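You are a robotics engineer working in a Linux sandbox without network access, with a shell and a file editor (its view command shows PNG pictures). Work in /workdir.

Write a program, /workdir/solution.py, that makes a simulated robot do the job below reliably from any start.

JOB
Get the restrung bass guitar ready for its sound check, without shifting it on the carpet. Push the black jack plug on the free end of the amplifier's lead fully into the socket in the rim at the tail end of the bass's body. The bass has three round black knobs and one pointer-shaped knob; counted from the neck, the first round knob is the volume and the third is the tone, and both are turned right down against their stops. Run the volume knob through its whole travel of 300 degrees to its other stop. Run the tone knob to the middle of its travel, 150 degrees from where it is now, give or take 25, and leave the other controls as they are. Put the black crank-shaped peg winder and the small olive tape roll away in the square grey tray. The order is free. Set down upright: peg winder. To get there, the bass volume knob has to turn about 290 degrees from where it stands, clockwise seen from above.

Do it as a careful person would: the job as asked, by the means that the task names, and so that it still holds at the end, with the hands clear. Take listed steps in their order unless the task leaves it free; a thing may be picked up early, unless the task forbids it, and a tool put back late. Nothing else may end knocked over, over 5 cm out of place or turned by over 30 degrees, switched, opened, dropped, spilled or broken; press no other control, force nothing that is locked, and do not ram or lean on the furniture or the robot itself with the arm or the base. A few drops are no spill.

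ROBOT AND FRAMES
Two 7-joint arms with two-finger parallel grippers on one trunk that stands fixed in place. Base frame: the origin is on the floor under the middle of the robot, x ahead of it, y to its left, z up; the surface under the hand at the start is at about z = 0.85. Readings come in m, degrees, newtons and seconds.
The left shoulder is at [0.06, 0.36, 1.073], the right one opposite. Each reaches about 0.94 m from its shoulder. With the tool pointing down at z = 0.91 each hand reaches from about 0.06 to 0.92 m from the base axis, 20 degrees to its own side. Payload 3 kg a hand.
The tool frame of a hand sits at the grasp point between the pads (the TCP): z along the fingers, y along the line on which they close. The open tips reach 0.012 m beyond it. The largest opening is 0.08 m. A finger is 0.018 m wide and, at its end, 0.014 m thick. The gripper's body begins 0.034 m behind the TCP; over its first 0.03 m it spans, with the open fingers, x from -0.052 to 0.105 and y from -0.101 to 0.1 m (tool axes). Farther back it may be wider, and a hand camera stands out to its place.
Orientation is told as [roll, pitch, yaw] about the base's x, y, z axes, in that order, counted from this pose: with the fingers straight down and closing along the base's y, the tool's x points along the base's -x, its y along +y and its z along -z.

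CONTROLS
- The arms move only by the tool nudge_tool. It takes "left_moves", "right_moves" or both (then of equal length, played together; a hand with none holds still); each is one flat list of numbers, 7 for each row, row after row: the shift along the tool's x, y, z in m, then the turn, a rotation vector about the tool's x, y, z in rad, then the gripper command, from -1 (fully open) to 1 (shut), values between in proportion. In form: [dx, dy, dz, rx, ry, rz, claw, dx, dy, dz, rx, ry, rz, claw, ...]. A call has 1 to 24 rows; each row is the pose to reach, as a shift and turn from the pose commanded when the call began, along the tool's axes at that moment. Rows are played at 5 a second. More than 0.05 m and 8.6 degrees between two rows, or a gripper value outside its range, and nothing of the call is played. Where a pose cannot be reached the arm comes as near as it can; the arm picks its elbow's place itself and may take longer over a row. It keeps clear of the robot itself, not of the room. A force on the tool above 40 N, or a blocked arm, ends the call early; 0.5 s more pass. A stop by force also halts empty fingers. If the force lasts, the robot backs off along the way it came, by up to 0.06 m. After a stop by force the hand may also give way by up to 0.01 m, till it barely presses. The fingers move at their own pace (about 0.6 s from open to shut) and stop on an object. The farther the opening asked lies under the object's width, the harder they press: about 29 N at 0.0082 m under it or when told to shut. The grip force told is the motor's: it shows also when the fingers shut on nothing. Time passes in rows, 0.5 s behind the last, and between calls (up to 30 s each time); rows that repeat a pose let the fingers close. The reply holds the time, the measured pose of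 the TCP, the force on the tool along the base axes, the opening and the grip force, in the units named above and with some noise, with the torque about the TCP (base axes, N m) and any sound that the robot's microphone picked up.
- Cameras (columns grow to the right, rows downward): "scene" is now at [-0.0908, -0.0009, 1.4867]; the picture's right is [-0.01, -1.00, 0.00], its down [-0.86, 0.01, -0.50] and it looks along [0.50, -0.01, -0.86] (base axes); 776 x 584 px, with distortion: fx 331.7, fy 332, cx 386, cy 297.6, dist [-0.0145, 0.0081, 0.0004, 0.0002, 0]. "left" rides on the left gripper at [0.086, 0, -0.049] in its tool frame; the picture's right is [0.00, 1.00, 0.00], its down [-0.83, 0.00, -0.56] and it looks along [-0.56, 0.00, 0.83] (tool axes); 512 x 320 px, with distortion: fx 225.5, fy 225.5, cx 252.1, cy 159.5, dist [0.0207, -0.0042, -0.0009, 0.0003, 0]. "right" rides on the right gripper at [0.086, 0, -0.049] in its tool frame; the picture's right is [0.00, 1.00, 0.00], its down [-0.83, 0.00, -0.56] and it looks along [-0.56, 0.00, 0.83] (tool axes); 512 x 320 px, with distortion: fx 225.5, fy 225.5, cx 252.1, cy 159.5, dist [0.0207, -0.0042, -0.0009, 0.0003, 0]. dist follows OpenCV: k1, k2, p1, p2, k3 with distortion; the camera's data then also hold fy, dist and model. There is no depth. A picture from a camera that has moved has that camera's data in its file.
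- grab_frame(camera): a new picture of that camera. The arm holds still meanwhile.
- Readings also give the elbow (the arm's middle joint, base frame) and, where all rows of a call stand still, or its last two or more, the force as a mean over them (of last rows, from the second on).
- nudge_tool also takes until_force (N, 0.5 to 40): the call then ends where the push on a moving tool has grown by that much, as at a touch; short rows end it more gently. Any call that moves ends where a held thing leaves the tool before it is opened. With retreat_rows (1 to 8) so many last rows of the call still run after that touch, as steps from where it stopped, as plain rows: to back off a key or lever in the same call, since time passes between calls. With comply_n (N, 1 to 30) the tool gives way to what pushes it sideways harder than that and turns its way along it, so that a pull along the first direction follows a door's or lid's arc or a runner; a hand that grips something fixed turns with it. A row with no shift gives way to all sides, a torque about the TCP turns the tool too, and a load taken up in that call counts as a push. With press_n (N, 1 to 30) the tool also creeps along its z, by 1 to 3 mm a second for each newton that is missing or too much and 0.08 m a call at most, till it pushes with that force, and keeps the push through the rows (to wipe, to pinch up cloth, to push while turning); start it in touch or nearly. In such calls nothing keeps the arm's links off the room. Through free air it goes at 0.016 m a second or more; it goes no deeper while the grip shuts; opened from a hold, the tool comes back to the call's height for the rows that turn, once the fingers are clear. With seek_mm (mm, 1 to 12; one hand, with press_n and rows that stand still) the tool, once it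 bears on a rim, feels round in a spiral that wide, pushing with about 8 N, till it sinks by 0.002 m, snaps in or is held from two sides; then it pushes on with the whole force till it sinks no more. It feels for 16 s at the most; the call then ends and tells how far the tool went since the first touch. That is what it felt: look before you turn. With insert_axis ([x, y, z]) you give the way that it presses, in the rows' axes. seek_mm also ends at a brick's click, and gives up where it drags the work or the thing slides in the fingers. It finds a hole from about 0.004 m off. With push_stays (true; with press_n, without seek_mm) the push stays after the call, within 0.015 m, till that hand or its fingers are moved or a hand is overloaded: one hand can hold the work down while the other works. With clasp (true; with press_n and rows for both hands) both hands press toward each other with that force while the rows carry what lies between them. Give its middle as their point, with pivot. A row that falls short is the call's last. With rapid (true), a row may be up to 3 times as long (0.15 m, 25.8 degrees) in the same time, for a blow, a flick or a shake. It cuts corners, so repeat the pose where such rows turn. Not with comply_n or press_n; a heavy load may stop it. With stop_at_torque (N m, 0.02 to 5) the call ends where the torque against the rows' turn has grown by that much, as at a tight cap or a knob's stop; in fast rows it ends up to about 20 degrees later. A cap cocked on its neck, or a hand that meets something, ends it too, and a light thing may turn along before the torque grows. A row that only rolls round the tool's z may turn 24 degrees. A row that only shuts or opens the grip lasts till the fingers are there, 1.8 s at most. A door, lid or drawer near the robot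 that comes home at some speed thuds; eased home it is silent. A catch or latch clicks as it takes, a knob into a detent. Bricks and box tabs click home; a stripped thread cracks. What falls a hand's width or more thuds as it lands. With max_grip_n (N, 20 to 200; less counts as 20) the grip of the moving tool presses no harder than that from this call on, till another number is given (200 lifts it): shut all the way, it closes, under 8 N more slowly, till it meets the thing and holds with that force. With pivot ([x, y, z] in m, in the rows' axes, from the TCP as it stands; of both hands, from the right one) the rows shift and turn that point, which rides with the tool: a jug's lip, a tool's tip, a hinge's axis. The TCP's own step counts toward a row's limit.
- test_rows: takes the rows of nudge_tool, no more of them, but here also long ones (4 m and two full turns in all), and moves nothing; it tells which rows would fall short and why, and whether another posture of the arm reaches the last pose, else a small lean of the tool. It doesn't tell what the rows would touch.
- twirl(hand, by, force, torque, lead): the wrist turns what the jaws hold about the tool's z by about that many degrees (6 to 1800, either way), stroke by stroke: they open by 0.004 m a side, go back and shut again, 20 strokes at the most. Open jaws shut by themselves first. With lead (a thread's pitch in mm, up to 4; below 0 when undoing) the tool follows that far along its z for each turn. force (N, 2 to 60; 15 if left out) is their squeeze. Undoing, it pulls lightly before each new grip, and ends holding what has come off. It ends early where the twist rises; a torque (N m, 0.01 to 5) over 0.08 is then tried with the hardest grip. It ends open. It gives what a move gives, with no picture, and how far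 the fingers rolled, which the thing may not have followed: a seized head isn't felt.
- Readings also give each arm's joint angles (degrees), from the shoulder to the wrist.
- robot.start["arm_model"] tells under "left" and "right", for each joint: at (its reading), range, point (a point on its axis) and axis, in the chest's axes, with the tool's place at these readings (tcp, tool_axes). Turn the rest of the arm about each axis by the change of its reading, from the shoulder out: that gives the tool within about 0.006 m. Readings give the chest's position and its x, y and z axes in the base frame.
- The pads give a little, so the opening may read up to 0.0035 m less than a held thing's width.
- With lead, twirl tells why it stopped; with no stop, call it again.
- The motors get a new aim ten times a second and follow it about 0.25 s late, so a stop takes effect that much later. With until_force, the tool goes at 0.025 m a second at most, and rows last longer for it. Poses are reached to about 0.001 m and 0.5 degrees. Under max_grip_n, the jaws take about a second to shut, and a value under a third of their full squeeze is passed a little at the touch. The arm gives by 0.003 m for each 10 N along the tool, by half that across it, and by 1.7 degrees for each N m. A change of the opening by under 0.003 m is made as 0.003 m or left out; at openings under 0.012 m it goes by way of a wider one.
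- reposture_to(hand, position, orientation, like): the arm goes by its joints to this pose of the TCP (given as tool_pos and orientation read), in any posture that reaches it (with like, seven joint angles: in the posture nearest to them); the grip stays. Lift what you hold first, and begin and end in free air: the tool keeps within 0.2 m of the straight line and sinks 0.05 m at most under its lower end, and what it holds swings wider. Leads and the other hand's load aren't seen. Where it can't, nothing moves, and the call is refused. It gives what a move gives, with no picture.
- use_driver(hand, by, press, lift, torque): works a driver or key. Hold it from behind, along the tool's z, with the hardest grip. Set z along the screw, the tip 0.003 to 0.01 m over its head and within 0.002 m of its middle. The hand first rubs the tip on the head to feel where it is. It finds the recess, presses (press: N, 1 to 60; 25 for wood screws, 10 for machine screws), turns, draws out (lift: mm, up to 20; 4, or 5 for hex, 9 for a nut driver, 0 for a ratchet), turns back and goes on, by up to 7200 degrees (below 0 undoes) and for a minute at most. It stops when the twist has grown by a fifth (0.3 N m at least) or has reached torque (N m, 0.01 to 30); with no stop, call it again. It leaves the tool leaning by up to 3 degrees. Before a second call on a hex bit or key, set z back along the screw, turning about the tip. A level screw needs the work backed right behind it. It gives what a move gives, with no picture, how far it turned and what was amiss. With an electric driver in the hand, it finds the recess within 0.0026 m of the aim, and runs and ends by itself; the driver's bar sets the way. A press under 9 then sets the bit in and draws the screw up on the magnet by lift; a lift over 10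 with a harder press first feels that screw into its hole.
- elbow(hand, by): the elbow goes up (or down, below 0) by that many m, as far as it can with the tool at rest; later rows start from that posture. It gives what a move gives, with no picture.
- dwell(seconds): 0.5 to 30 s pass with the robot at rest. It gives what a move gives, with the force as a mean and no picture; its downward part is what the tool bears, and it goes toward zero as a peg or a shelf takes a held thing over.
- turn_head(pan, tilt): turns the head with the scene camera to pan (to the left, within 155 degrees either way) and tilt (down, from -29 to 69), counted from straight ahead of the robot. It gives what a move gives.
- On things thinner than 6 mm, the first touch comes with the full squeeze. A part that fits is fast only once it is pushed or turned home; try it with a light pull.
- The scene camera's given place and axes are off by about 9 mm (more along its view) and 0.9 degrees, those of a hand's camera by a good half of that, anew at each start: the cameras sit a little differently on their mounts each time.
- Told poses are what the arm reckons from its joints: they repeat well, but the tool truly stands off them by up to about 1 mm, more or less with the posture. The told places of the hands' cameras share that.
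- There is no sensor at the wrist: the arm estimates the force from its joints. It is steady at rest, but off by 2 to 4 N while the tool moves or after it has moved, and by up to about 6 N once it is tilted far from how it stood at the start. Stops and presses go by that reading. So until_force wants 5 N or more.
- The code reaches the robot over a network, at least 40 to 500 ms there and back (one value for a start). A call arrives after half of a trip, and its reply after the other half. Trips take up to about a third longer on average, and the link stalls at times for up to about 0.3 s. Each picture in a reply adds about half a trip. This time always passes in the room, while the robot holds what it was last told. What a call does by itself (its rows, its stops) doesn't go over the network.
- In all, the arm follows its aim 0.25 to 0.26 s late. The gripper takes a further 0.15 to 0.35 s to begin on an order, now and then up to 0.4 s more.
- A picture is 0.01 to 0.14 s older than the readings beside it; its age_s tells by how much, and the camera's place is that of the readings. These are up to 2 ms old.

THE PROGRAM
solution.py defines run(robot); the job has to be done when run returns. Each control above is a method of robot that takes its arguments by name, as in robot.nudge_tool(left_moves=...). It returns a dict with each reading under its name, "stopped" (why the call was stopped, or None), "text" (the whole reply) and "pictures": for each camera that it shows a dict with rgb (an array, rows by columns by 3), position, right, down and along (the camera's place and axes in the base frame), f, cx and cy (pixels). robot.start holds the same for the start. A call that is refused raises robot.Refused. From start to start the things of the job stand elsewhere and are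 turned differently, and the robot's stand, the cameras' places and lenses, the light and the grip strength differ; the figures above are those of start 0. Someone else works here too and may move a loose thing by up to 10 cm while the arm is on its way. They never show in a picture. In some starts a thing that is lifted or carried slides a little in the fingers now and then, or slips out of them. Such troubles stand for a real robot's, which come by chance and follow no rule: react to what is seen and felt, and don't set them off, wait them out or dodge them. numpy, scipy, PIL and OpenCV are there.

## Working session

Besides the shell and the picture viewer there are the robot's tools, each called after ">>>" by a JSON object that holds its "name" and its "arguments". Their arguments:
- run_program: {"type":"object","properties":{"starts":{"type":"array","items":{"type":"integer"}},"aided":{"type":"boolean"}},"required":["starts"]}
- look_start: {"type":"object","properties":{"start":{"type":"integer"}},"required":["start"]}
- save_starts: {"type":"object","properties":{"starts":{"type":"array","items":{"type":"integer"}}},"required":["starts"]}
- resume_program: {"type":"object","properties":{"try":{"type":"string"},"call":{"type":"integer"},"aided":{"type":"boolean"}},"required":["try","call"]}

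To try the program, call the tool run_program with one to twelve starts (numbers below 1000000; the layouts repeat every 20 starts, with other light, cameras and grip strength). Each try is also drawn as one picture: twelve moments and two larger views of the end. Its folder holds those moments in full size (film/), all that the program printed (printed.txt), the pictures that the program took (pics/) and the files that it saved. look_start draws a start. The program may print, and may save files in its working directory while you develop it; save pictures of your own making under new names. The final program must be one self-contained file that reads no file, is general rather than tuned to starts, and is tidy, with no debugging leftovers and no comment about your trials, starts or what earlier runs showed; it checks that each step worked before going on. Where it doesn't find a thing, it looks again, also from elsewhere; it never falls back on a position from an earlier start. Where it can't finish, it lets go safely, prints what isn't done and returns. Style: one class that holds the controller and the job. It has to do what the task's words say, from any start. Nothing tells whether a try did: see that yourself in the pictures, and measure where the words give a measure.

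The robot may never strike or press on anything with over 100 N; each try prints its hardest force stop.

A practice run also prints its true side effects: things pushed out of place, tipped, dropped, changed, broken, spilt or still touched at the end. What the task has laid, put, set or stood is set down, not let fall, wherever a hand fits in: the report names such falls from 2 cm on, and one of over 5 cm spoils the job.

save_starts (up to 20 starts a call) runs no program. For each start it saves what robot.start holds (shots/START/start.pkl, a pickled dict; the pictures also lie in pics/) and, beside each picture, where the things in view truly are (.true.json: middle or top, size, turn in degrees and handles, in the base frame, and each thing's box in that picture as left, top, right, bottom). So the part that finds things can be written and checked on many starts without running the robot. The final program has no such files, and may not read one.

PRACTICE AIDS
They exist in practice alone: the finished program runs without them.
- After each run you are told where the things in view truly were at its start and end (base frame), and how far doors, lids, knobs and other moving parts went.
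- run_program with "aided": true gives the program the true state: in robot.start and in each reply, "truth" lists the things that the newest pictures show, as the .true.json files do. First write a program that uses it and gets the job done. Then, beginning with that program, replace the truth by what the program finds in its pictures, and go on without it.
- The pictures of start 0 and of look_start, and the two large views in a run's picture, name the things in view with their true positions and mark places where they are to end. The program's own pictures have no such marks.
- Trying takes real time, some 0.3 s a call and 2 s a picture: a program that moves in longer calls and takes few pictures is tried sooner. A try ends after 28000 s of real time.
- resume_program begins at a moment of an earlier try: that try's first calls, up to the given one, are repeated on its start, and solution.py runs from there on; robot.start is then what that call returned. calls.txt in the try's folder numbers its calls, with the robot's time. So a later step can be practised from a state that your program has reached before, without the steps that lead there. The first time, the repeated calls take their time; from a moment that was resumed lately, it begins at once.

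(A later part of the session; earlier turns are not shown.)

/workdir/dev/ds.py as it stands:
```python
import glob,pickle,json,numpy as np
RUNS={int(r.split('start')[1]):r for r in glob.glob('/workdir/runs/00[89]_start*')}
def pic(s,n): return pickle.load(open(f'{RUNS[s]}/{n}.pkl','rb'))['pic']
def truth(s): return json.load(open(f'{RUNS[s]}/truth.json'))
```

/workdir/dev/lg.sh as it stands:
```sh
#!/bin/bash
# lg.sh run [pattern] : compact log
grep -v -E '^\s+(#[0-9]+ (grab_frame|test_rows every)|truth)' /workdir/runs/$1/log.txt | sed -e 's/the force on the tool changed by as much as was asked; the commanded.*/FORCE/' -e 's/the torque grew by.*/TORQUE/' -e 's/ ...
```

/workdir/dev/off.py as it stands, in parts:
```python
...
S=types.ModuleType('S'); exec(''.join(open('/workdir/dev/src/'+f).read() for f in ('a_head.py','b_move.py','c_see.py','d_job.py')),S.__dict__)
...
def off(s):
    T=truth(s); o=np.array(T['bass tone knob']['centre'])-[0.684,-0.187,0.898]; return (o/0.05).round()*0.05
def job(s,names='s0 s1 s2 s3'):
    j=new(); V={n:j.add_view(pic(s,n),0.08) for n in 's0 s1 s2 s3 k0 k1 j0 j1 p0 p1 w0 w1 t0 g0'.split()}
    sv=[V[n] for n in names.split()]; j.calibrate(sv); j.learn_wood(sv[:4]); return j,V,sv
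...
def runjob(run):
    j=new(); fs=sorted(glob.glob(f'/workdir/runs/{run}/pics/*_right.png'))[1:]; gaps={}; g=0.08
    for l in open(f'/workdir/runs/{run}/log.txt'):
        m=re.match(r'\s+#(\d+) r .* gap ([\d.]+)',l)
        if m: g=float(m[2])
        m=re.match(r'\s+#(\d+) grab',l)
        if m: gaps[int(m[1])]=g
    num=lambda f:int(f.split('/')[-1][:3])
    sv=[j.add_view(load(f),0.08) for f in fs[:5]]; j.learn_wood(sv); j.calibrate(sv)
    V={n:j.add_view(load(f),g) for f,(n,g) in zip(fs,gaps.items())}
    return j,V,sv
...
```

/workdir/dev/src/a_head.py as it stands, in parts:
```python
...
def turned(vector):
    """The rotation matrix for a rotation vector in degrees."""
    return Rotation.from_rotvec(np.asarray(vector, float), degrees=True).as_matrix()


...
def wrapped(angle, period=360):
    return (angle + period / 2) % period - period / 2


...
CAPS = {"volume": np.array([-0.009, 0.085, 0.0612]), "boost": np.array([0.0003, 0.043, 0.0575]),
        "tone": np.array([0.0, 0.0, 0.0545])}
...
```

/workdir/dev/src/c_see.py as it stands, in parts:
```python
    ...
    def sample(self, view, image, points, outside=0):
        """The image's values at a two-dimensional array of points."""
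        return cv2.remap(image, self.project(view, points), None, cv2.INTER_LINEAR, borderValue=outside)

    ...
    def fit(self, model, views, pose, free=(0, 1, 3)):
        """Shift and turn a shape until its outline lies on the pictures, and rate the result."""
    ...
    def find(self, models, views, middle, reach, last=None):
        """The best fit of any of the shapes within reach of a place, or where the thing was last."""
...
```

View /tmp/m.png

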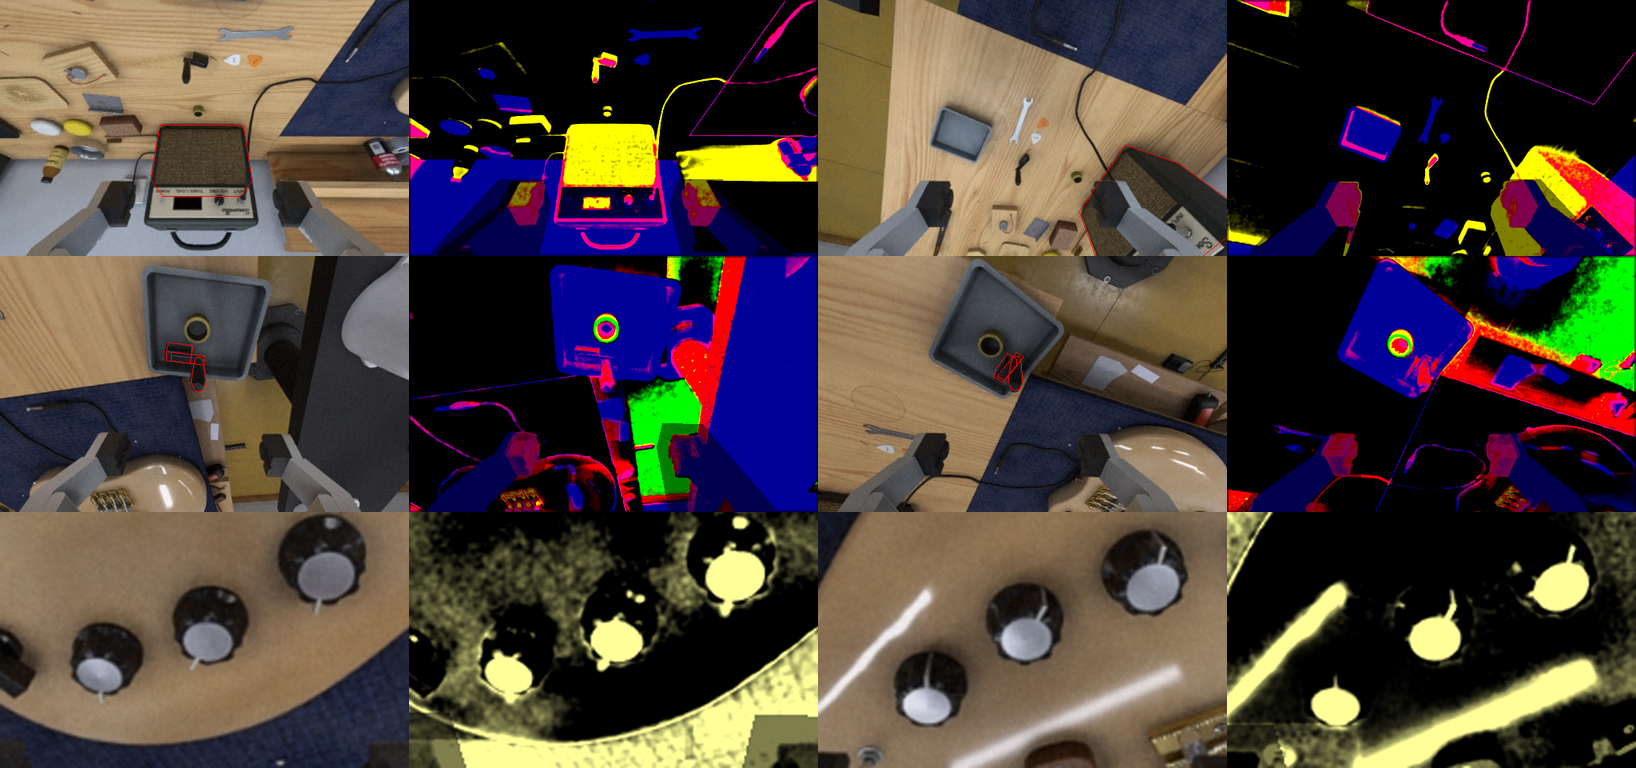

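```bash
cd /workdir/dev; cat > t6.py <<'E'
from off import *
from scipy.ndimage import median_filter
def profile(j,views,place,top):
    angles,radii=np.meshgrid(np.radians(np.arange(0,360,2)),np.linspace(0.009,0.012,4))
    ring=np.stack([radii*np.cos(angles),radii*np.sin(angles),np.full_like(radii,-0.0005)],-1)
    tot=0
    for v in views:
        b=j.sample(v,v.rgb[...,2].astype(np.float32),place+ring@top.T)
        ridge=b-np.maximum(np.roll(b,8,1),np.roll(b,-8,1))
        tot=tot+np.sort(ridge,0)[:3].mean(0)/b.max()
    return tot
def show(tag,j,views,o):
    out=tag
    top=S.turned([4.5,0,0])
    rough=j.find([S.KNOBS],views,o,0.02)
    for n,c in S.CAPS.items():
        cap=j.fit(S.CAP,views,(*rough.place+rough.axes@c,0),(0,1,2)); p=profile(j,views,cap.place,top); k=p.argmax()
        rest=p[np.abs(S.wrapped((np.arange(180)-k)*2))>20].max()
        out+=' | %s %d %.2f/%.2f'%(n[0],2*k,p[k],rest)
    print(out)
for s in sorted(RUNS)[::2]+[21]:
    j,V,sv=job(s); show(str(s),j,[V['k0'],V['k1']],off(s)+[0.684,-0.1865,0.85])
for run,o in (('011_start41',[0.686,-0.1365,0.85]),('011_start58',[0.684,-0.1865,0.85]),('010_start40',[0.684,-0.1865,0.85])):
    j,V,sv=runjob(run); K=list(V)
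    for a in re.findall(r'(\s+#\d+ grab_frame[^#]*?read_knobs)',open(f'../runs/{run}/log.txt').read())[:3]:
        i=K.index(int(re.match(r'\s+#(\d+)',a)[1])); show(run,j,[V[K[i-1]],V[K[i]]],np.array(o))
E
python3 t6.py; ./lg.sh 011_start41 | awk '/read_knobs/{n++} n==1' | grep -E 'gap 0.02' | sed -e "s/{'max.*//" | cut -c1-100 | sed -n '1,14p'
```

```text
20 | v 332 0.99/0.24 | b 310 1.14/0.20 | t 330 1.14/0.08
22 | v 330 1.00/0.13 | b 310 1.05/0.09 | t 330 0.91/0.07
24 | v 332 0.96/0.21 | b 310 1.10/0.21 | t 330 1.03/0.10
26 | v 332 1.06/0.21 | b 310 1.14/0.16 | t 330 1.09/0.12
28 | v 330 0.82/0.27 | b 308 1.07/0.13 | t 330 0.93/0.09
30 | v 332 0.75/0.20 | b 312 0.85/0.20 | t 330 0.79/0.08
32 | v 334 1.02/0.20 | b 312 1.21/0.22 | t 332 1.02/0.09
34 | v 328 0.67/0.17 | b 308 0.83/0.19 | t 328 0.69/0.15
36 | v 330 0.87/0.18 | b 310 0.98/0.16 | t 330 0.97/0.16
38 | v 330 1.10/0.22 | b 310 1.13/0.18 | t 330 1.02/0.04
21 | v 332 0.92/0.19 | b 310 1.00/0.23 | t 330 0.90/0.10
011_start41 | v 328 0.74/0.02 | b 308 0.65/0.08 | t 326 0.66/0.13
011_start41 | v 42 0.96/0.08 | b 308 0.66/0.04 | t 178 0.85/0.04
011_start41 | v 30 0.91/0.06 | b 310 0.81/0.07 | t 180 0.90/0.04
011_start58 | v 330 1.13/0.02 | b 310 0.81/0.07 | t 328 0.92/0.11
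011_start58 | v 88 0.94/0.05 | b 308 0.89/0.07 | t 180 0.80/0.05
011_start58 | v 32 0.92/0.06 | b 308 0.88/0.06 | t 180 0.86/0.07
010_start40 | v 334 1.00/0.09 | b 312 1.15/0.25 | t 328 1.21/0.24
010_start40 | v 32 0.69/0.26 | b 310 1.11/0.19 | t 178 0.99/0.07
   #256 r [0.6839,-0.1382,0.9061] [-1.8,-3.8,116.6] F[-3.4,-2.4,1.0] M-0.03 gap 0.025 
   #257 r [0.6836,-0.1381,0.9062] [3.4,-2.5,41.1] F[-3.9,-2.4,1.8] M-0.04 gap 0.025  
   #260 r [0.6847,-0.1395,0.9061] [-2.0,-3.8,116.3] F[-6.2,-3.9,2.0] M-0.1 gap 0.0257 
   #261 r [0.6827,-0.1391,0.9061] [3.5,-2.6,41.5] F[-14.4,-5.6,2.8] M-0.05 gap 0.0257  
   #269 r [0.6752,-0.0525,0.9129] [-3.2,-2.4,140.2] F[-0.9,-2.9,3.4] M-0.09 gap 0.0254 
   #270 r [0.6745,-0.0526,0.913] [1.4,-3.8,69.6] F[-6.6,-5.3,1.6] M0.11 gap 0.0254  
   #273 r [0.6748,-0.052,0.9132] [-3.3,-2.9,140.1] F[-11.1,-8.6,1.9] M-0.13 gap 0.0242 
   #274 r [0.6753,-0.0514,0.9134] [1.6,-4.3,69.8] F[-11.6,-6.2,1.0] M0.03 gap 0.0238  
   #277 r [0.6762,-0.0529,0.9128] [-3.3,-2.9,139.9] F[-7.5,-7.0,1.0] M-0.03 gap 0.0257 
   #278 r [0.6748,-0.0535,0.9129] [1.6,-3.8,69.3] F[-15.4,-10.4,2.9] M-0.11 gap 0.0257  
   #281 r [0.6758,-0.0528,0.9129] [-3.4,-3.0,140.5] F[-13.6,-9.9,1.3] M0.04 gap 0.025 
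   #282 r [0.6757,-0.0511,0.9129] [1.5,-4.4,69.7] F[-15.1,-9.8,2.4] M-0.1 gap 0.0238  
   #285 r [0.6784,-0.055,0.9137] [-3.7,-2.8,140.0] F[-5.8,-10.1,3.5] M-0.02 gap 0.0238 
   #286 r [0.677,-0.0561,0.9134] [-1.5,-4.0,110.0] F[-14.3,-17.1,4.4] M0.0 gap 0.0238 {'stop_at_torq
```

```bash
cd /workdir/dev; cat build.sh; wc -l src/*.py; cat src/a_head.py
```

```text
#!/bin/bash
# build.sh [final]
cd /workdir/dev/src
if [ "$1" = final ]; then cat a_head.py b_move.py c_see.py d_job.py > ../../solution.py; else cat a_head.py b_move.py c_see.py d_job.py z_debug.py > ../../solution.py; fi
python3 -m py_compile ../../solution.py
  126 src/a_head.py
  135 src/b_move.py
  241 src/c_see.py
  443 src/d_job.py
   46 src/z_debug.py
  991 total
"""Get the bass ready for its sound check: tidy up, set two knobs and plug the lead in.

Things are found by fitting their shapes to pictures from the right hand's camera, whose mount is
calibrated on the grain of the bench. Lengths are in metres, angles in degrees, forces in newtons.
"""
from itertools import product
from types import SimpleNamespace

import cv2
import numpy as np
from scipy.optimize import least_squares
from scipy.spatial import ConvexHull
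from scipy.spatial.transform import Rotation

UP = np.array([0.0, 0.0, 1.0])
FINGERS_DOWN = np.diag([-1.0, 1.0, -1.0])
BENCH = 0.85


def turned(vector):
    """The rotation matrix for a rotation vector in degrees."""
    return Rotation.from_rotvec(np.asarray(vector, float), degrees=True).as_matrix()


def facing(yaw, pitch=0.0, roll=0.0):
    """The tool's axes for an orientation as the robot tells it."""
    return Rotation.from_euler("xyz", [roll, pitch, yaw], degrees=True).as_matrix() @ FINGERS_DOWN


def heading(vector):
    return np.degrees(np.arctan2(vector[1], vector[0]))


def wrapped(angle, period=360):
    return (angle + period / 2) % period - period / 2


def ramp(value, zero, one):
    return np.clip((value - zero) / (one - zero), 0, 1)


def block(*spans):
    """The corners of a box, given its spans along x, y and z."""
    return np.array(list(product(*spans)), float)


def rod(profile, at=(0, 0, 0), along_x=False):
    """Points on a round part, given as (distance along its axis, radius) pairs."""
    angles = np.radians(np.arange(0, 360, 15))
    points = np.array([(r * np.cos(a), r * np.sin(a), t) for t, r in profile for a in angles])
    return (points[:, [2, 0, 1]] if along_x else points) + at


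def shape(looks, cell, symmetry=360, tint=None):
    """A thing as convex parts, listed under the look that they have in a picture."""
    return SimpleNamespace(looks=looks, cell=cell, symmetry=symmetry, tint=tint,
                           parts=next(iter(looks.values())))


# The things, each in a frame of its own that lies on the bench.
TAPE_WIDTH, TAPE_HEIGHT = 0.027, 0.018
TAPE = shape({"roll": [rod([(0, TAPE_WIDTH / 2), (TAPE_HEIGHT, TAPE_WIDTH / 2)])]}, 0.003, 0, "olive")

# The winder's z runs up its handle, and its head lies towards -x.
HANDLE_WIDTH, HANDLE_GRIP = 0.0135, 0.06
WINDER = shape({"black": [block((-0.036, -0.009), (-0.0065, 0.0065), (0, 0.02)),
                          block((-0.03, 0.006), (-0.0042, 0.0042), (0.02, 0.0245)),
                          rod([(0.0245, 0.0048), (0.065, 0.0065), (0.074, 0.0045)])]}, 0.003)

TRAY_HALF, TRAY_HEIGHT, TRAY_FLOOR, TRAY_WALL = np.array([0.055, 0.05]), 0.025, 0.004, 0.006
TRAY = shape({"grey": [np.vstack([rod([(0.014, 0.007), (TRAY_HEIGHT, 0.008)], (*(TRAY_HALF - 0.007) * side, 0))
                                  for side in product((-1, 1), repeat=2)])]}, 0.006, 180)

# The plug's x runs from the barrel's front along the pin.
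PIN_LENGTH, BARREL_RADIUS = 0.0305, 0.0062
PIN = rod([(0, 0.003), (PIN_LENGTH, 0.003)], (0, 0, BARREL_RADIUS), along_x=True)
BARREL = rod([(-0.034, 0.0035), (-0.022, BARREL_RADIUS), (0, BARREL_RADIUS)], (0, 0, BARREL_RADIUS), along_x=True)
PLUG = shape({"foreign": [PIN, BARREL], "metal": [PIN]}, 0.002)

# The bass's frame lies under the tone knob, with y along the knobs towards the neck.
CAPS = {"volume": np.array([-0.009, 0.085, 0.0612]), "boost": np.array([0.0003, 0.043, 0.0575]),
        "tone": np.array([0.0, 0.0, 0.0545])}
KNOB_WIDTH = 0.0256
KNOBS = shape({"fitting": [rod([(-0.014, 0.013), (-0.001, 0.011)], cap) for cap in CAPS.values()]
               + [rod([(-0.012, 0.011), (0, 0.006)], (-0.017, -0.0385, 0.05))]}, 0.003)

CAP = shape({"cap": [rod([(-0.0002, 0.008), (0, 0.008)])]}, 0.001, 0)
SOCKET = shape({"ring": [rod([(0, 0.0078), (0.0002, 0.0078)], along_x=True)]}, 0.002)
SOCKET_PLACE, SOCKET_YAW, SOCKET_RISE = np.array([0.035, -0.055, 0.018]), 127.4, 3.3
BARE_TOP = np.array([-0.18, 0.075, 0.0475])

# The amplifier's frame lies under the middle of its front, with x into the cabinet.
AMPLIFIER = shape({"cabinet": [block((0, 0.15), (-0.115, 0.115), (0.008, 0.16))],
                   "grille": [block((0, 0.012), (-0.1, 0.1), (0.02, 0.16))]}, 0.006)
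HANGING_LEAD = np.array([(0, 0.084, 0.203), (-0.04, 0.084, 0.203), (-0.068, 0.085, 0.186), (-0.083, 0.088, 0.152),
                         (-0.1, 0.103, 0.09), (-0.118, 0.12, 0.03), (-0.138, 0.14, 0.003)])

# The hand in its tool frame, as boxes on the side of +y; the fingers are given from their pads.
PALM = np.array([[(-0.026, -1, -0.1), (0.026, 0.102, -0.034)], [(-0.054, -1, -0.1), (0.106, 0.02, -0.044)],
                 [(-0.055, -1, -0.3), (0.055, 0.055, -0.1)]])
FINGER = np.array([[(-0.009, 0, -0.012), (0.009, 0.015, 0.012)], [(-0.011, 0, -0.034), (0.011, 0.026, -0.012)]])
SHOULDER = {"left": np.array([0.06, 0.36, 1.073]), "right": np.array([0.06, -0.36, 1.073])}
OPEN = 0.08

CRUISE = BENCH + 0.11
CARRY = 0.035
GOOD_FIT = 0.5
SURVEY = [((0.40, -0.66, 1.16), (0, 10)), ((0.52, -0.66, 1.12), (0, -22)), ((0.55, -0.50, 1.16), (-70, 10)),
          ((0.52, -0.20, 1.15), (0, 10)), ((0.55, -0.45, 1.15), (90, 15))]
FARTHER_SURVEY = [((0.45, -0.85, 1.12), (-30, 0)), ((0.50, -0.60, 1.10), (140, 10)), ((0.55, -0.40, 1.10), (20, -10)),
                  ((0.55, -0.02, 1.15), (40, 0))]


class SoundCheck:
    """The controller and the job."""

    def __init__(self, robot):
        self.robot = robot
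        self.state = dict(robot.start)
        self.opening = {"left": OPEN, "right": OPEN}
        self.mount = np.zeros(6)
        self.wood = None
        self.calibrated, self.matches = [], []
        self.things = {}
        self.held = None
```

```bash
cd /workdir/dev; cat src/b_move.py src/c_see.py
```

```text
    # Moving

    def pose(self, hand="right"):
        roll, pitch, yaw = self.state[f"{hand}_orientation"]
        return np.array(self.state[f"{hand}_tool_pos"], float), facing(yaw, pitch, roll)

    def nudge(self, steps, hand="right", **options):
        """Play rows of shifts and turns (in radians) along the tool's axes; true if nothing stopped them."""
        claw = 1 - 2 * self.opening[hand] / OPEN
        rows = [float(value) for step in steps for value in (*step, claw)]
        self.state.update(self.robot.nudge_tool(**{f"{hand}_moves": rows}, **options))
        return not self.state["stopped"] and "out of reach" not in self.state["text"]

    def grip(self, opening, hand="right", **options):
        self.opening[hand] = opening
        self.nudge(np.zeros((1, 6)), hand, **options)

    def gripping(self, width):
        return -0.005 < self.state["right_finger_gap"] - width < 0.003

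    @staticmethod
    def relative(poses, origin):
        place, axes = origin
        return [[*(p - place) @ axes, *Rotation.from_matrix(axes.T @ a).as_rotvec()] for p, a in poses]

    @staticmethod
    def lean_and_yaw(place, axes, hand="right"):
        """Split the tool's axes into a lean and a yaw, counted the way round that the wrist can go."""
        normal = np.cross(UP, -axes[:, 2])
        lean = normal * np.degrees(np.arctan2(np.linalg.norm(normal), -axes[2, 2])) / (np.linalg.norm(normal) + 1e-12)
        middle = heading(place - SHOULDER[hand]) + 45
        return lean, middle + wrapped(heading((turned(-lean) @ axes @ FINGERS_DOWN)[:, 0]) - middle)

    def route(self, stops, step, hand="right"):
        """Evenly spaced poses along straight lines from stop to stop."""
        poses = []
        for (p0, a0), (p1, a1) in zip(stops, stops[1:]):
            (lean0, yaw0), (lean1, yaw1) = self.lean_and_yaw(p0, a0, hand), self.lean_and_yaw(p1, a1, hand)
            turn = np.linalg.norm(lean1 - lean0) + abs(yaw1 - yaw0)
            count = max(1, int(np.ceil(max(np.linalg.norm(p1 - p0) / step, turn / 7.5))))
            poses += [(p0 + t * (p1 - p0), turned(lean0 + t * (lean1 - lean0)) @ facing(yaw0 + t * (yaw1 - yaw0)))
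                      for t in np.arange(1, count + 1) / count]
        return poses

    def go(self, *stops, hand="right", step=0.04, **options):
        """Move through the stops in straight lines; true if the tool got to the last one."""
        origin = self.pose(hand)
        poses = self.route([origin, *stops], step, hand)
        for first in range(0, len(poses), 22):
            batch = poses[first:first + 22]
            if not self.nudge(self.relative(batch, origin), hand, **options):
                break
            origin = batch[-1]
        return np.linalg.norm(self.pose(hand)[0] - stops[-1][0]) < 0.004

    def rise(self, height, hand="right", **options):
        place, axes = self.pose(hand)
        return place[2] > height - 0.002 or self.go((np.array([*place[:2], height]), axes), hand=hand, **options)

    def in_reach(self, *stops):
        origin = self.pose()
        poses = self.route([origin, *stops], 0.04)
        rows = [float(value) for row in self.relative(poses[::-(len(poses) // 20 + 1)][::-1], origin)
                for value in (*row, -1)]
        return "fall short" not in self.robot.test_rows(right_moves=rows)["text"]

    # Keeping clear

    @staticmethod
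    def lattice(low, high, step):
        """Points on the faces of a box."""
        points = block(*(np.linspace(a, b, int((b - a) / step) + 2) for a, b in zip(low, high)))
        return points[(np.isclose(points, low) | np.isclose(points, high)).any(1)]

    def obstacles(self, without=()):
        """Points on the things that the hand has to keep off."""
        clouds = [np.array([[9.0, 9.0, 9.0]])]
        for name, thing in self.things.items():
            if name == self.held or name in without or name == "plug":
                continue
            if name == "amplifier":
                points = np.vstack([self.lattice((0, -0.115, 0), (0.04, 0.115, 0.28), 0.025),
                                    self.lattice((-0.02, -0.09, 0.19), (0, 0.09, 0.215), 0.025),
                                    *map(np.linspace, HANGING_LEAD, HANGING_LEAD[1:], [6] * 6)])
            elif name == "bass":
                points = self.lattice((-0.27, -0.07, 0.04), (0.05, -0.04, 0.055), 0.02)
            elif name == "tray":
                points = self.lattice((*TRAY_WALL / 2 - TRAY_HALF, 0), (*TRAY_HALF - TRAY_WALL / 2, TRAY_HEIGHT), 0.01)
                points = points[(points[:, 2] > 0.01) & (abs(points[:, :2]) > TRAY_HALF - TRAY_WALL).any(1)]
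            else:
                parts = [part[::len(part) // 24 + 1] for part in thing.model.parts]
                points = np.vstack(parts + [(part + part[::-1]) / 2 for part in parts])
            clouds.append(points @ thing.axes.T + thing.place)
        return np.vstack(clouds)

    def hazard(self, poses, opening, obstacles):
        """A cost for each pose of the right hand, from how near it is to things and to the arm's limits."""
        places, axes = (np.array(column) for column in zip(*poses))
        room = np.full(len(places), 1.0)
        near = obstacles[np.linalg.norm(obstacles[:, :2] - places[:, :2].mean(0), axis=1)
                         < np.ptp(places[:, :2], axis=0).max() + 0.3]
        local = ((near - places[:, None]) @ axes).astype(np.float32)
        local[..., 1] = abs(local[..., 1])
        for low, high in [*PALM, *FINGER + [0, opening / 2, 0]]:
            outside = np.maximum(low - local, local - high)
            distance = np.linalg.norm(np.maximum(outside, 0), axis=2) + np.minimum(outside.max(2), 0)
            room = np.minimum(room, distance.min(1, initial=1))
        corners = np.vstack([block((low[0], high[0]), (-high[1], high[1]), (high[2],)) for low, high in PALM])
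        height = (places[:, 2:] + axes[:, 2] @ corners.T).min(1) - BENCH

        wrist = places - 0.21 * axes[:, :, 2] - SHOULDER["right"]
        along = (wrist * axes[:, :, 2]).sum(1)
        stretch = np.hypot(along, np.sqrt((wrist ** 2).sum(1) - along ** 2) - 0.088)
        out = places - SHOULDER["right"]
        twist = abs(wrapped(np.degrees(np.arctan2(-axes[:, 0, 1], axes[:, 1, 1]) - np.arctan2(out[:, 1], out[:, 0])) - 45))
        return (10 * (np.maximum(0.02 - room, 0) / 0.02) ** 2 + 2 * ramp(height, 0.03, 0.008) + (twist / 140) ** 4
                + 3 * ramp(stretch, 0.68, 0.71) + 2 * ramp(stretch, 0.24, 0.205)
                + 100 * ((height < 0.006) | (stretch > 0.71) | (stretch < 0.2) | (twist > 150)))

    def travel(self, place, axes):
        """Take the right hand to a pose by the least hazardous of a few ways; a load keeps its height."""
        if not self.held:
            self.rise(CRUISE)
        start, obstacles = self.pose(), self.obstacles()
        level = np.array([*place[:2], max(place[2], 0 if self.held else CRUISE)])
        ways = [[(level, axes)]]
        shifts = [(-0.06, 0, 0), (-0.12, 0, 0), (0, 0.07, 0), (0, -0.07, 0), (0.06, 0, 0)]
        for shift in shifts + ([] if self.held else [(0, 0, 0.05), (-0.1, 0, 0.05)]):
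            leave, arrive = (start[0] + shift, start[1]), (level + shift, axes)
            ways += [[leave, (level, axes)], [arrive, (level, axes)], [leave, arrive, (level, axes)]]
        opening = self.state["right_finger_gap"]
        way = min(ways, key=lambda stops: 0.4 * len(stops)
                  + self.hazard(self.route([start, *stops], 0.025), opening, obstacles).max())
        return self.go(*way, *([(place, axes)] if level[2] > place[2] else []), step=0.025 if self.held else 0.04)

    # Pictures

    def add_view(self, picture, gap):
        """Keep a picture of the hand camera, with a mask of what the fingers leave free."""
        left, _, right = np.linalg.svd(np.transpose([picture["right"], picture["down"], picture["along"]]))
        view = SimpleNamespace(
            rgb=np.asarray(picture["rgb"], np.uint8), place=np.array(picture["position"], float), axes=left @ right,
            lens=np.array([[picture["f"], 0, picture["cx"]], [0, picture.get("fy", picture["f"]), picture["cy"]],
                           [0, 0, 1]], float),
            dist=np.array(picture.get("dist", [0] * 5), float), maps={}, grain=None)
        view.free = np.zeros(view.rgb.shape[:2], np.uint8)
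        view.free[2:-2, 2:-2] = 1
        tool = view.axes @ np.array([[0, 1, 0], [-0.829, 0, -0.559], [-0.559, 0, 0.829]])
        for side in (-1, 1):
            finger = np.vstack([block((-0.011, 0.011), (gap / 2 - 0.005, gap / 2 + 0.018), (0.014,)),
                                block((-0.022, 0.014), (gap / 2 - 0.005, gap / 2 + 0.027), (-0.04,))])
            self.hide(view, view.place + (finger * [1, side, 1] - [0.086, 0, -0.049]) @ tool.T)
        return view

    def hide(self, view, points):
        cv2.fillConvexPoly(view.free, cv2.convexHull(self.project(view, points).astype(np.int32)), 0)

    def camera(self, view):
        """The camera's place and axes, corrected for how it sits on its mount."""
        return view.place + view.axes @ self.mount[:3], view.axes @ turned(self.mount[3:])

    def project(self, view, points):
        place, axes = self.camera(view)
        local = (points - place) @ axes
        x, y = (np.clip(local[..., k] / np.maximum(local[..., 2], 1e-3), -3, 3) for k in (0, 1))
        k1, k2, p1, p2, k3 = view.dist
        r2 = np.minimum(x * x + y * y, 3)
        radial = 1 + r2 * (k1 + r2 * (k2 + r2 * k3))
        bent = np.stack([x * radial + 2 * p1 * x * y + p2 * (r2 + 2 * x * x),
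                         y * radial + 2 * p2 * x * y + p1 * (r2 + 2 * y * y)], -1)
        return (bent * view.lens.diagonal()[:2] + view.lens[:2, 2]).astype(np.float32)

    def on_bench(self, view, rays):
        """Where rays, given in the camera's axes, meet the bench."""
        place, axes = self.camera(view)
        rays = rays @ axes.T
        return place + rays * ((BENCH - place[2]) / rays[:, 2:])

    def sample(self, view, image, points, outside=0):
        """The image's values at a two-dimensional array of points."""
        return cv2.remap(image, self.project(view, points), None, cv2.INTER_LINEAR, borderValue=outside)

    def grain(self, view):
        """Marks on the bench in a view: their places, descriptors and rays."""
        if view.grain is None:
            step = max(0.0005, (view.place[2] - BENCH) * 0.0031)
            corner = self.on_bench(view, np.array([[0, -0.1, 1.0]]))[0] - [260 * step, 260 * step, 0]
            grid = corner + np.moveaxis(np.mgrid[:520, :520, :1], 0, -1)[:, :, 0] * step
            grey = cv2.GaussianBlur(view.rgb.mean(2).astype(np.float32), (0, 0), 0.7)
            grey = np.log(self.sample(view, grey, grid) + 10)
            grey = np.clip((grey - cv2.GaussianBlur(grey, (0, 0), 12)) * 400 + 128, 0, 255).astype(np.uint8)
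            free = cv2.erode(self.sample(view, view.free, grid), np.ones((15, 15), np.uint8))
            marks, codes = cv2.SIFT_create(1500, contrastThreshold=0.01).detectAndCompute(grey, free)
            places = corner + np.array([(m.pt[1] - 0.25, m.pt[0] - 0.25, 0) for m in marks]).reshape(-1, 3) * step
            place, axes = self.camera(view)
            view.grain = places, codes, (places - place) @ axes
        return view.grain

    def calibrate(self, views):
        """Correct the camera's mount, so that the views agree about the marks on the bench."""
        for view in views:
            places, codes, rays = self.grain(view)
            for other in self.calibrated:
                other_places, other_codes, other_rays = other.grain
                if min(len(places), len(other_places)) < 10:
                    continue
                pairs = np.array([(a.queryIdx, a.trainIdx) for a, b in cv2.BFMatcher().knnMatch(codes, other_codes, 2)
                                  if a.distance < 0.85 * b.distance], int).reshape(-1, 2)
                pairs = pairs[np.linalg.norm(places[pairs[:, 0]] - other_places[pairs[:, 1]], axis=1) < 0.025]
                if len(pairs) > 6:
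                    pairs = pairs[::len(pairs) // 80 + 1]
                    self.matches.append((view, rays[pairs[:, 0]], other, other_rays[pairs[:, 1]]))
            self.calibrated.append(view)
        spread = np.repeat([0.005, 0.5], 3)

        def misfit(scaled):
            self.mount = scaled * spread
            return np.concatenate([0.3 * scaled] + [1000 * (self.on_bench(a, p) - self.on_bench(b, q))[:, :2].ravel()
                                                    for a, p, b, q in self.matches])
        for scale in (3, 1, 0.5):
            misfit(least_squares(misfit, self.mount / spread, loss="cauchy", f_scale=scale, xtol=1e-4).x)

    def learn_wood(self, views):
        """Take the bench's colour as the measure for all other colours."""
        pixels = np.concatenate([view.rgb[view.free > 0][::7] for view in views]).astype(np.float32)
        self.wood = np.median(pixels[pixels[:, 0] >= np.median(pixels[:, 0])], axis=0)

    def evidence(self, view, look):
        """How far each pixel has a look, from 0 to 1."""
        if not view.maps:
            sharp = cv2.GaussianBlur(view.rgb.astype(np.float32), (0, 0), 0.6) / self.wood + 0.03
            red, green, blue = np.moveaxis(np.log(cv2.GaussianBlur(sharp, (0, 0), 0.7)), 2, 0)
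            light, cool, leafy = (red + green + blue) / 3, 2 * (blue - green), green - (red + blue) / 2

            def against(channel, operation, size):
                return sharp[..., channel] / cv2.morphologyEx(sharp[..., channel], operation, np.ones((size, size)))
            carpet = ramp(cool, 0.9, 1.15)
            grey = ramp(cool, 0.25, 0.5) * (1 - carpet)
            shade = against(2, cv2.MORPH_CLOSE, 61)
            black = ramp(shade * (1 + 0.5 * ramp(cool, 0.35, 0.55)), 0.65, 0.35) * (1 - carpet)
            olive = ramp(leafy, 0.05, 0.11) * ramp(leafy, 0.45, 0.35) * ramp(green - red, -0.08, -0.01)
            dim = ramp(light, -0.7, -1.1) * (1 - carpet)
            cabinet = ramp(light, -0.55, -0.85) * (1 - carpet)
            on_carpet = ramp(cv2.GaussianBlur(carpet, (0, 0), 8), 0.3, 0.5)
            metal = np.maximum(ramp(against(0, cv2.MORPH_OPEN, 21), 1.7, 2.6) * on_carpet, grey * ramp(light, -1.1, -0.7))
            glint = cv2.morphologyEx(grey, cv2.MORPH_TOPHAT, np.ones((25, 25))) * cv2.dilate(black, np.ones((7, 7)))
            view.maps = {"black": np.maximum(black, glint), "olive": olive, "roll": np.maximum(olive, black), "metal": metal,
                         "grey": grey * ramp(light, -1.9, -1.5), "cabinet": cabinet,
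                         "grille": cabinet * ramp(cool, 0.3, 0.1),
                         "foreign": np.maximum.reduce([dim, grey, metal]), "fitting": np.maximum(black, grey),
                         "cap": ramp(shade, 0.3, 0.7) * ramp(cool, 0.1, 0.3),
                         "ring": np.maximum(ramp(cool, 0.2, 0.8), ramp(against(0, cv2.MORPH_CLOSE, 41), 0.6, 0.3))}
        return view.maps[look]

    # Finding things

    def probes(self, parts, cell):
        """Points well inside a shape, and points just around it."""
        corners = np.vstack(parts)
        spans = zip(corners.min(0) - [4 * cell, 4 * cell, -cell / 2], corners.max(0) + 4 * cell)
        points = block(*(np.arange(low, high, step) for (low, high), step in zip(spans, (cell / 2, cell / 2, 2 * cell))))
        points = points[np.random.default_rng(0).permutation(len(points))[:20000]]
        hulls = [ConvexHull(part).equations for part in parts]
        depth = np.min([(points @ hull[:, :3].T + hull[:, 3]).max(1) for hull in hulls], axis=0)
        return points[depth < -0.3 * cell][:50], points[(depth > 1.5 * cell) & (depth < 3 * cell)][:70]

    def candidates(self, model, views, middle, reach):
        """Rough poses within reach of a place at which the views show the shape best."""
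        cell = model.cell
        margin = int(np.linalg.norm(np.vstack(model.parts)[:, :2], axis=1).max() / cell) + 8
        size = 2 * int(reach / cell) + 1
        corner = np.array([*middle[:2], 0]) - np.array([1, 1, 0]) * (size // 2 + margin) * cell
        grid = corner + np.moveaxis(np.mgrid[:size + 2 * margin, :size + 2 * margin, :1], 0, -1)[:, :, 0] * cell
        yaws = np.arange(0, model.symmetry or 1, min(15, 300 / margin))
        score = np.zeros((len(yaws), size, size), np.float32)
        for look, parts in model.looks.items():
            maps = [np.where(view.free, self.evidence(view, look), np.nan).astype(np.float32) for view in views]
            layers = {}
            for points, sign in zip(self.probes(parts, cell), (1, -1)):
                for point in points:
                    if point[2] not in layers:
                        level = grid + (middle[2] + point[2]) * UP
                        seen = [self.sample(view, image, level, np.nan) for view, image in zip(views, maps)]
                        count = np.isfinite(seen).sum(0)
                        blend = (np.fmin.reduce(seen) + np.nansum(seen, 0) / np.maximum(count, 1)) / 2
                        layers[point[2]] = np.where(count, blend, 0.3).astype(np.float32)
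                    offsets = (point[0] + 1j * point[1]) * np.exp(1j * np.radians(yaws)) / cell
                    for plane, offset in zip(score, offsets):
                        i, j = margin + round(offset.real), margin + round(offset.imag)
                        plane += sign / len(points) * layers[point[2]][i:i + size, j:j + size]
        poses = []
        for _ in range(4):
            k, i, j = np.unravel_index(score.argmax(), score.shape)
            poses.append(np.array([*grid[i + margin, j + margin, :2], middle[2], yaws[k]]))
            alike = abs(wrapped(yaws - yaws[k], model.symmetry or 360)) < 50
            score[alike, max(i - 8, 0):i + 9, max(j - 8, 0):j + 9] = -9
        return poses

    def outline(self, view, parts, pose, patch):
        """The mask of a posed shape in an enlarged patch of a view."""
        mask = np.zeros(patch.weight.shape, np.uint8)
        axes = turned(pose[3] * UP)
        for part in parts:
            pixels = (self.project(view, part @ axes.T + pose[:3]) - patch.corner + 0.5) * patch.zoom - 0.5
            cv2.fillConvexPoly(mask, cv2.convexHull((pixels * 16).astype(np.int32)), 1, shift=4)
        return mask

    def patch(self, view, look, parts, pose):
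        """The part of a view around a posed shape, enlarged and weighted towards the look's edges."""
        pixels = self.project(view, np.vstack(parts) @ turned(pose[3] * UP).T + pose[:3])
        low = np.maximum(pixels.min(0) - 18, 0).astype(int)
        high = np.minimum(pixels.max(0) + 18, view.free.shape[::-1]).astype(int)
        if (high - low).min() < 20:
            return None
        zoom = int(np.clip(330 // (high - low).max(), 1, 6))

        def cut(image):
            return cv2.resize(image[low[1]:high[1], low[0]:high[0]].astype(np.float32), None, fx=zoom, fy=zoom)
        value, free = cut(self.evidence(view, look)), cut(view.free)
        local = cv2.GaussianBlur(value * free, (0, 0), 3 * zoom) / (cv2.GaussianBlur(free, (0, 0), 3 * zoom) + 1e-3)
        return SimpleNamespace(corner=low, zoom=zoom, cut=cut, value=value, free=free > 0.5,
                               weight=(value - 0.6 * local - 0.2) * free / zoom ** 2)

    def fit(self, model, views, pose, free=(0, 1, 3)):
        """Shift and turn a shape until its outline lies on the pictures, and rate the result."""
        pose = np.array(pose, float)
        patches = [(view, parts, self.patch(view, look, parts, pose))
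                   for look, parts in model.looks.items() for view in views]
        patches = [entry for entry in patches if entry[2] is not None]
        centre = np.vstack(model.parts).mean(0) * [1, 1, 0]

        def cover(trial):
            return sum(float(np.vdot(self.outline(view, parts, trial, patch), patch.weight))
                       for view, parts, patch in patches)

        def stepped(axis, step):
            if axis < 3:
                return pose + np.eye(4)[axis] * step
            turn = 2000 * step * 0.03 / max(np.abs(np.vstack(model.parts) - centre)[:, :2].max(), 0.015)
            return pose + [*(turned(pose[3] * UP) - turned((pose[3] + turn) * UP)) @ centre, turn]
        best, step = cover(pose), model.cell
        moves = list(product([axis for axis in free if axis < 3 or model.symmetry], (-1, 1)))
        for _ in range(60):
            score, trial = max(((cover(t), t) for t in (stepped(axis, sign * step) for axis, sign in moves)),
                               key=lambda entry: entry[0])
            if score > best:
                best, pose = score, trial
            elif step > 0.0002:
                step /= 2
            else:
                break
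        return SimpleNamespace(model=model, place=pose[:3], yaw=wrapped(pose[3]), axes=turned(pose[3] * UP),
                               quality=self.rate(model, patches, pose), cover=best)

    def rate(self, model, patches, pose):
        """How much more the inside of the outline has the thing's look than its surroundings."""
        contrasts, tints = [], []
        for view, parts, patch in patches:
            mask = self.outline(view, parts, pose, patch)
            distance = cv2.distanceTransform(1 - mask, cv2.DIST_L2, 3) / patch.zoom
            inside, around = (mask > 0) & patch.free, (distance > 1.5) & (distance < 6) & patch.free
            pixels = self.project(view, np.vstack(parts) @ turned(pose[3] * UP).T + pose[:3])
            shown = ((pixels > 0) & (pixels < view.free.shape[::-1])).all(1).mean() * inside.sum() / (mask.sum() + 1)
            if shown > 0.3 and around.any():
                contrasts.append(patch.value[inside].mean() - patch.value[around].mean())
                tints.append(patch.cut(self.evidence(view, model.tint))[inside].mean() if model.tint else 1)
        return float(np.mean(contrasts) * ramp(np.mean(tints), 0.08, 0.25)) if contrasts else 0.0

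    def find(self, models, views, middle, reach, last=None):
        """The best fit of any of the shapes within reach of a place, or where the thing was last."""
        fits = [self.fit(model, views, pose) for model in models
                for pose in self.candidates(model, views, np.asarray(middle, float), reach)]
        if last:
            fits.append(self.fit(last.model, views, (*last.place, last.yaw)))
        return max(fits, key=lambda thing: max(thing.cover, 0) * max(thing.quality, 0) ** 2)
```

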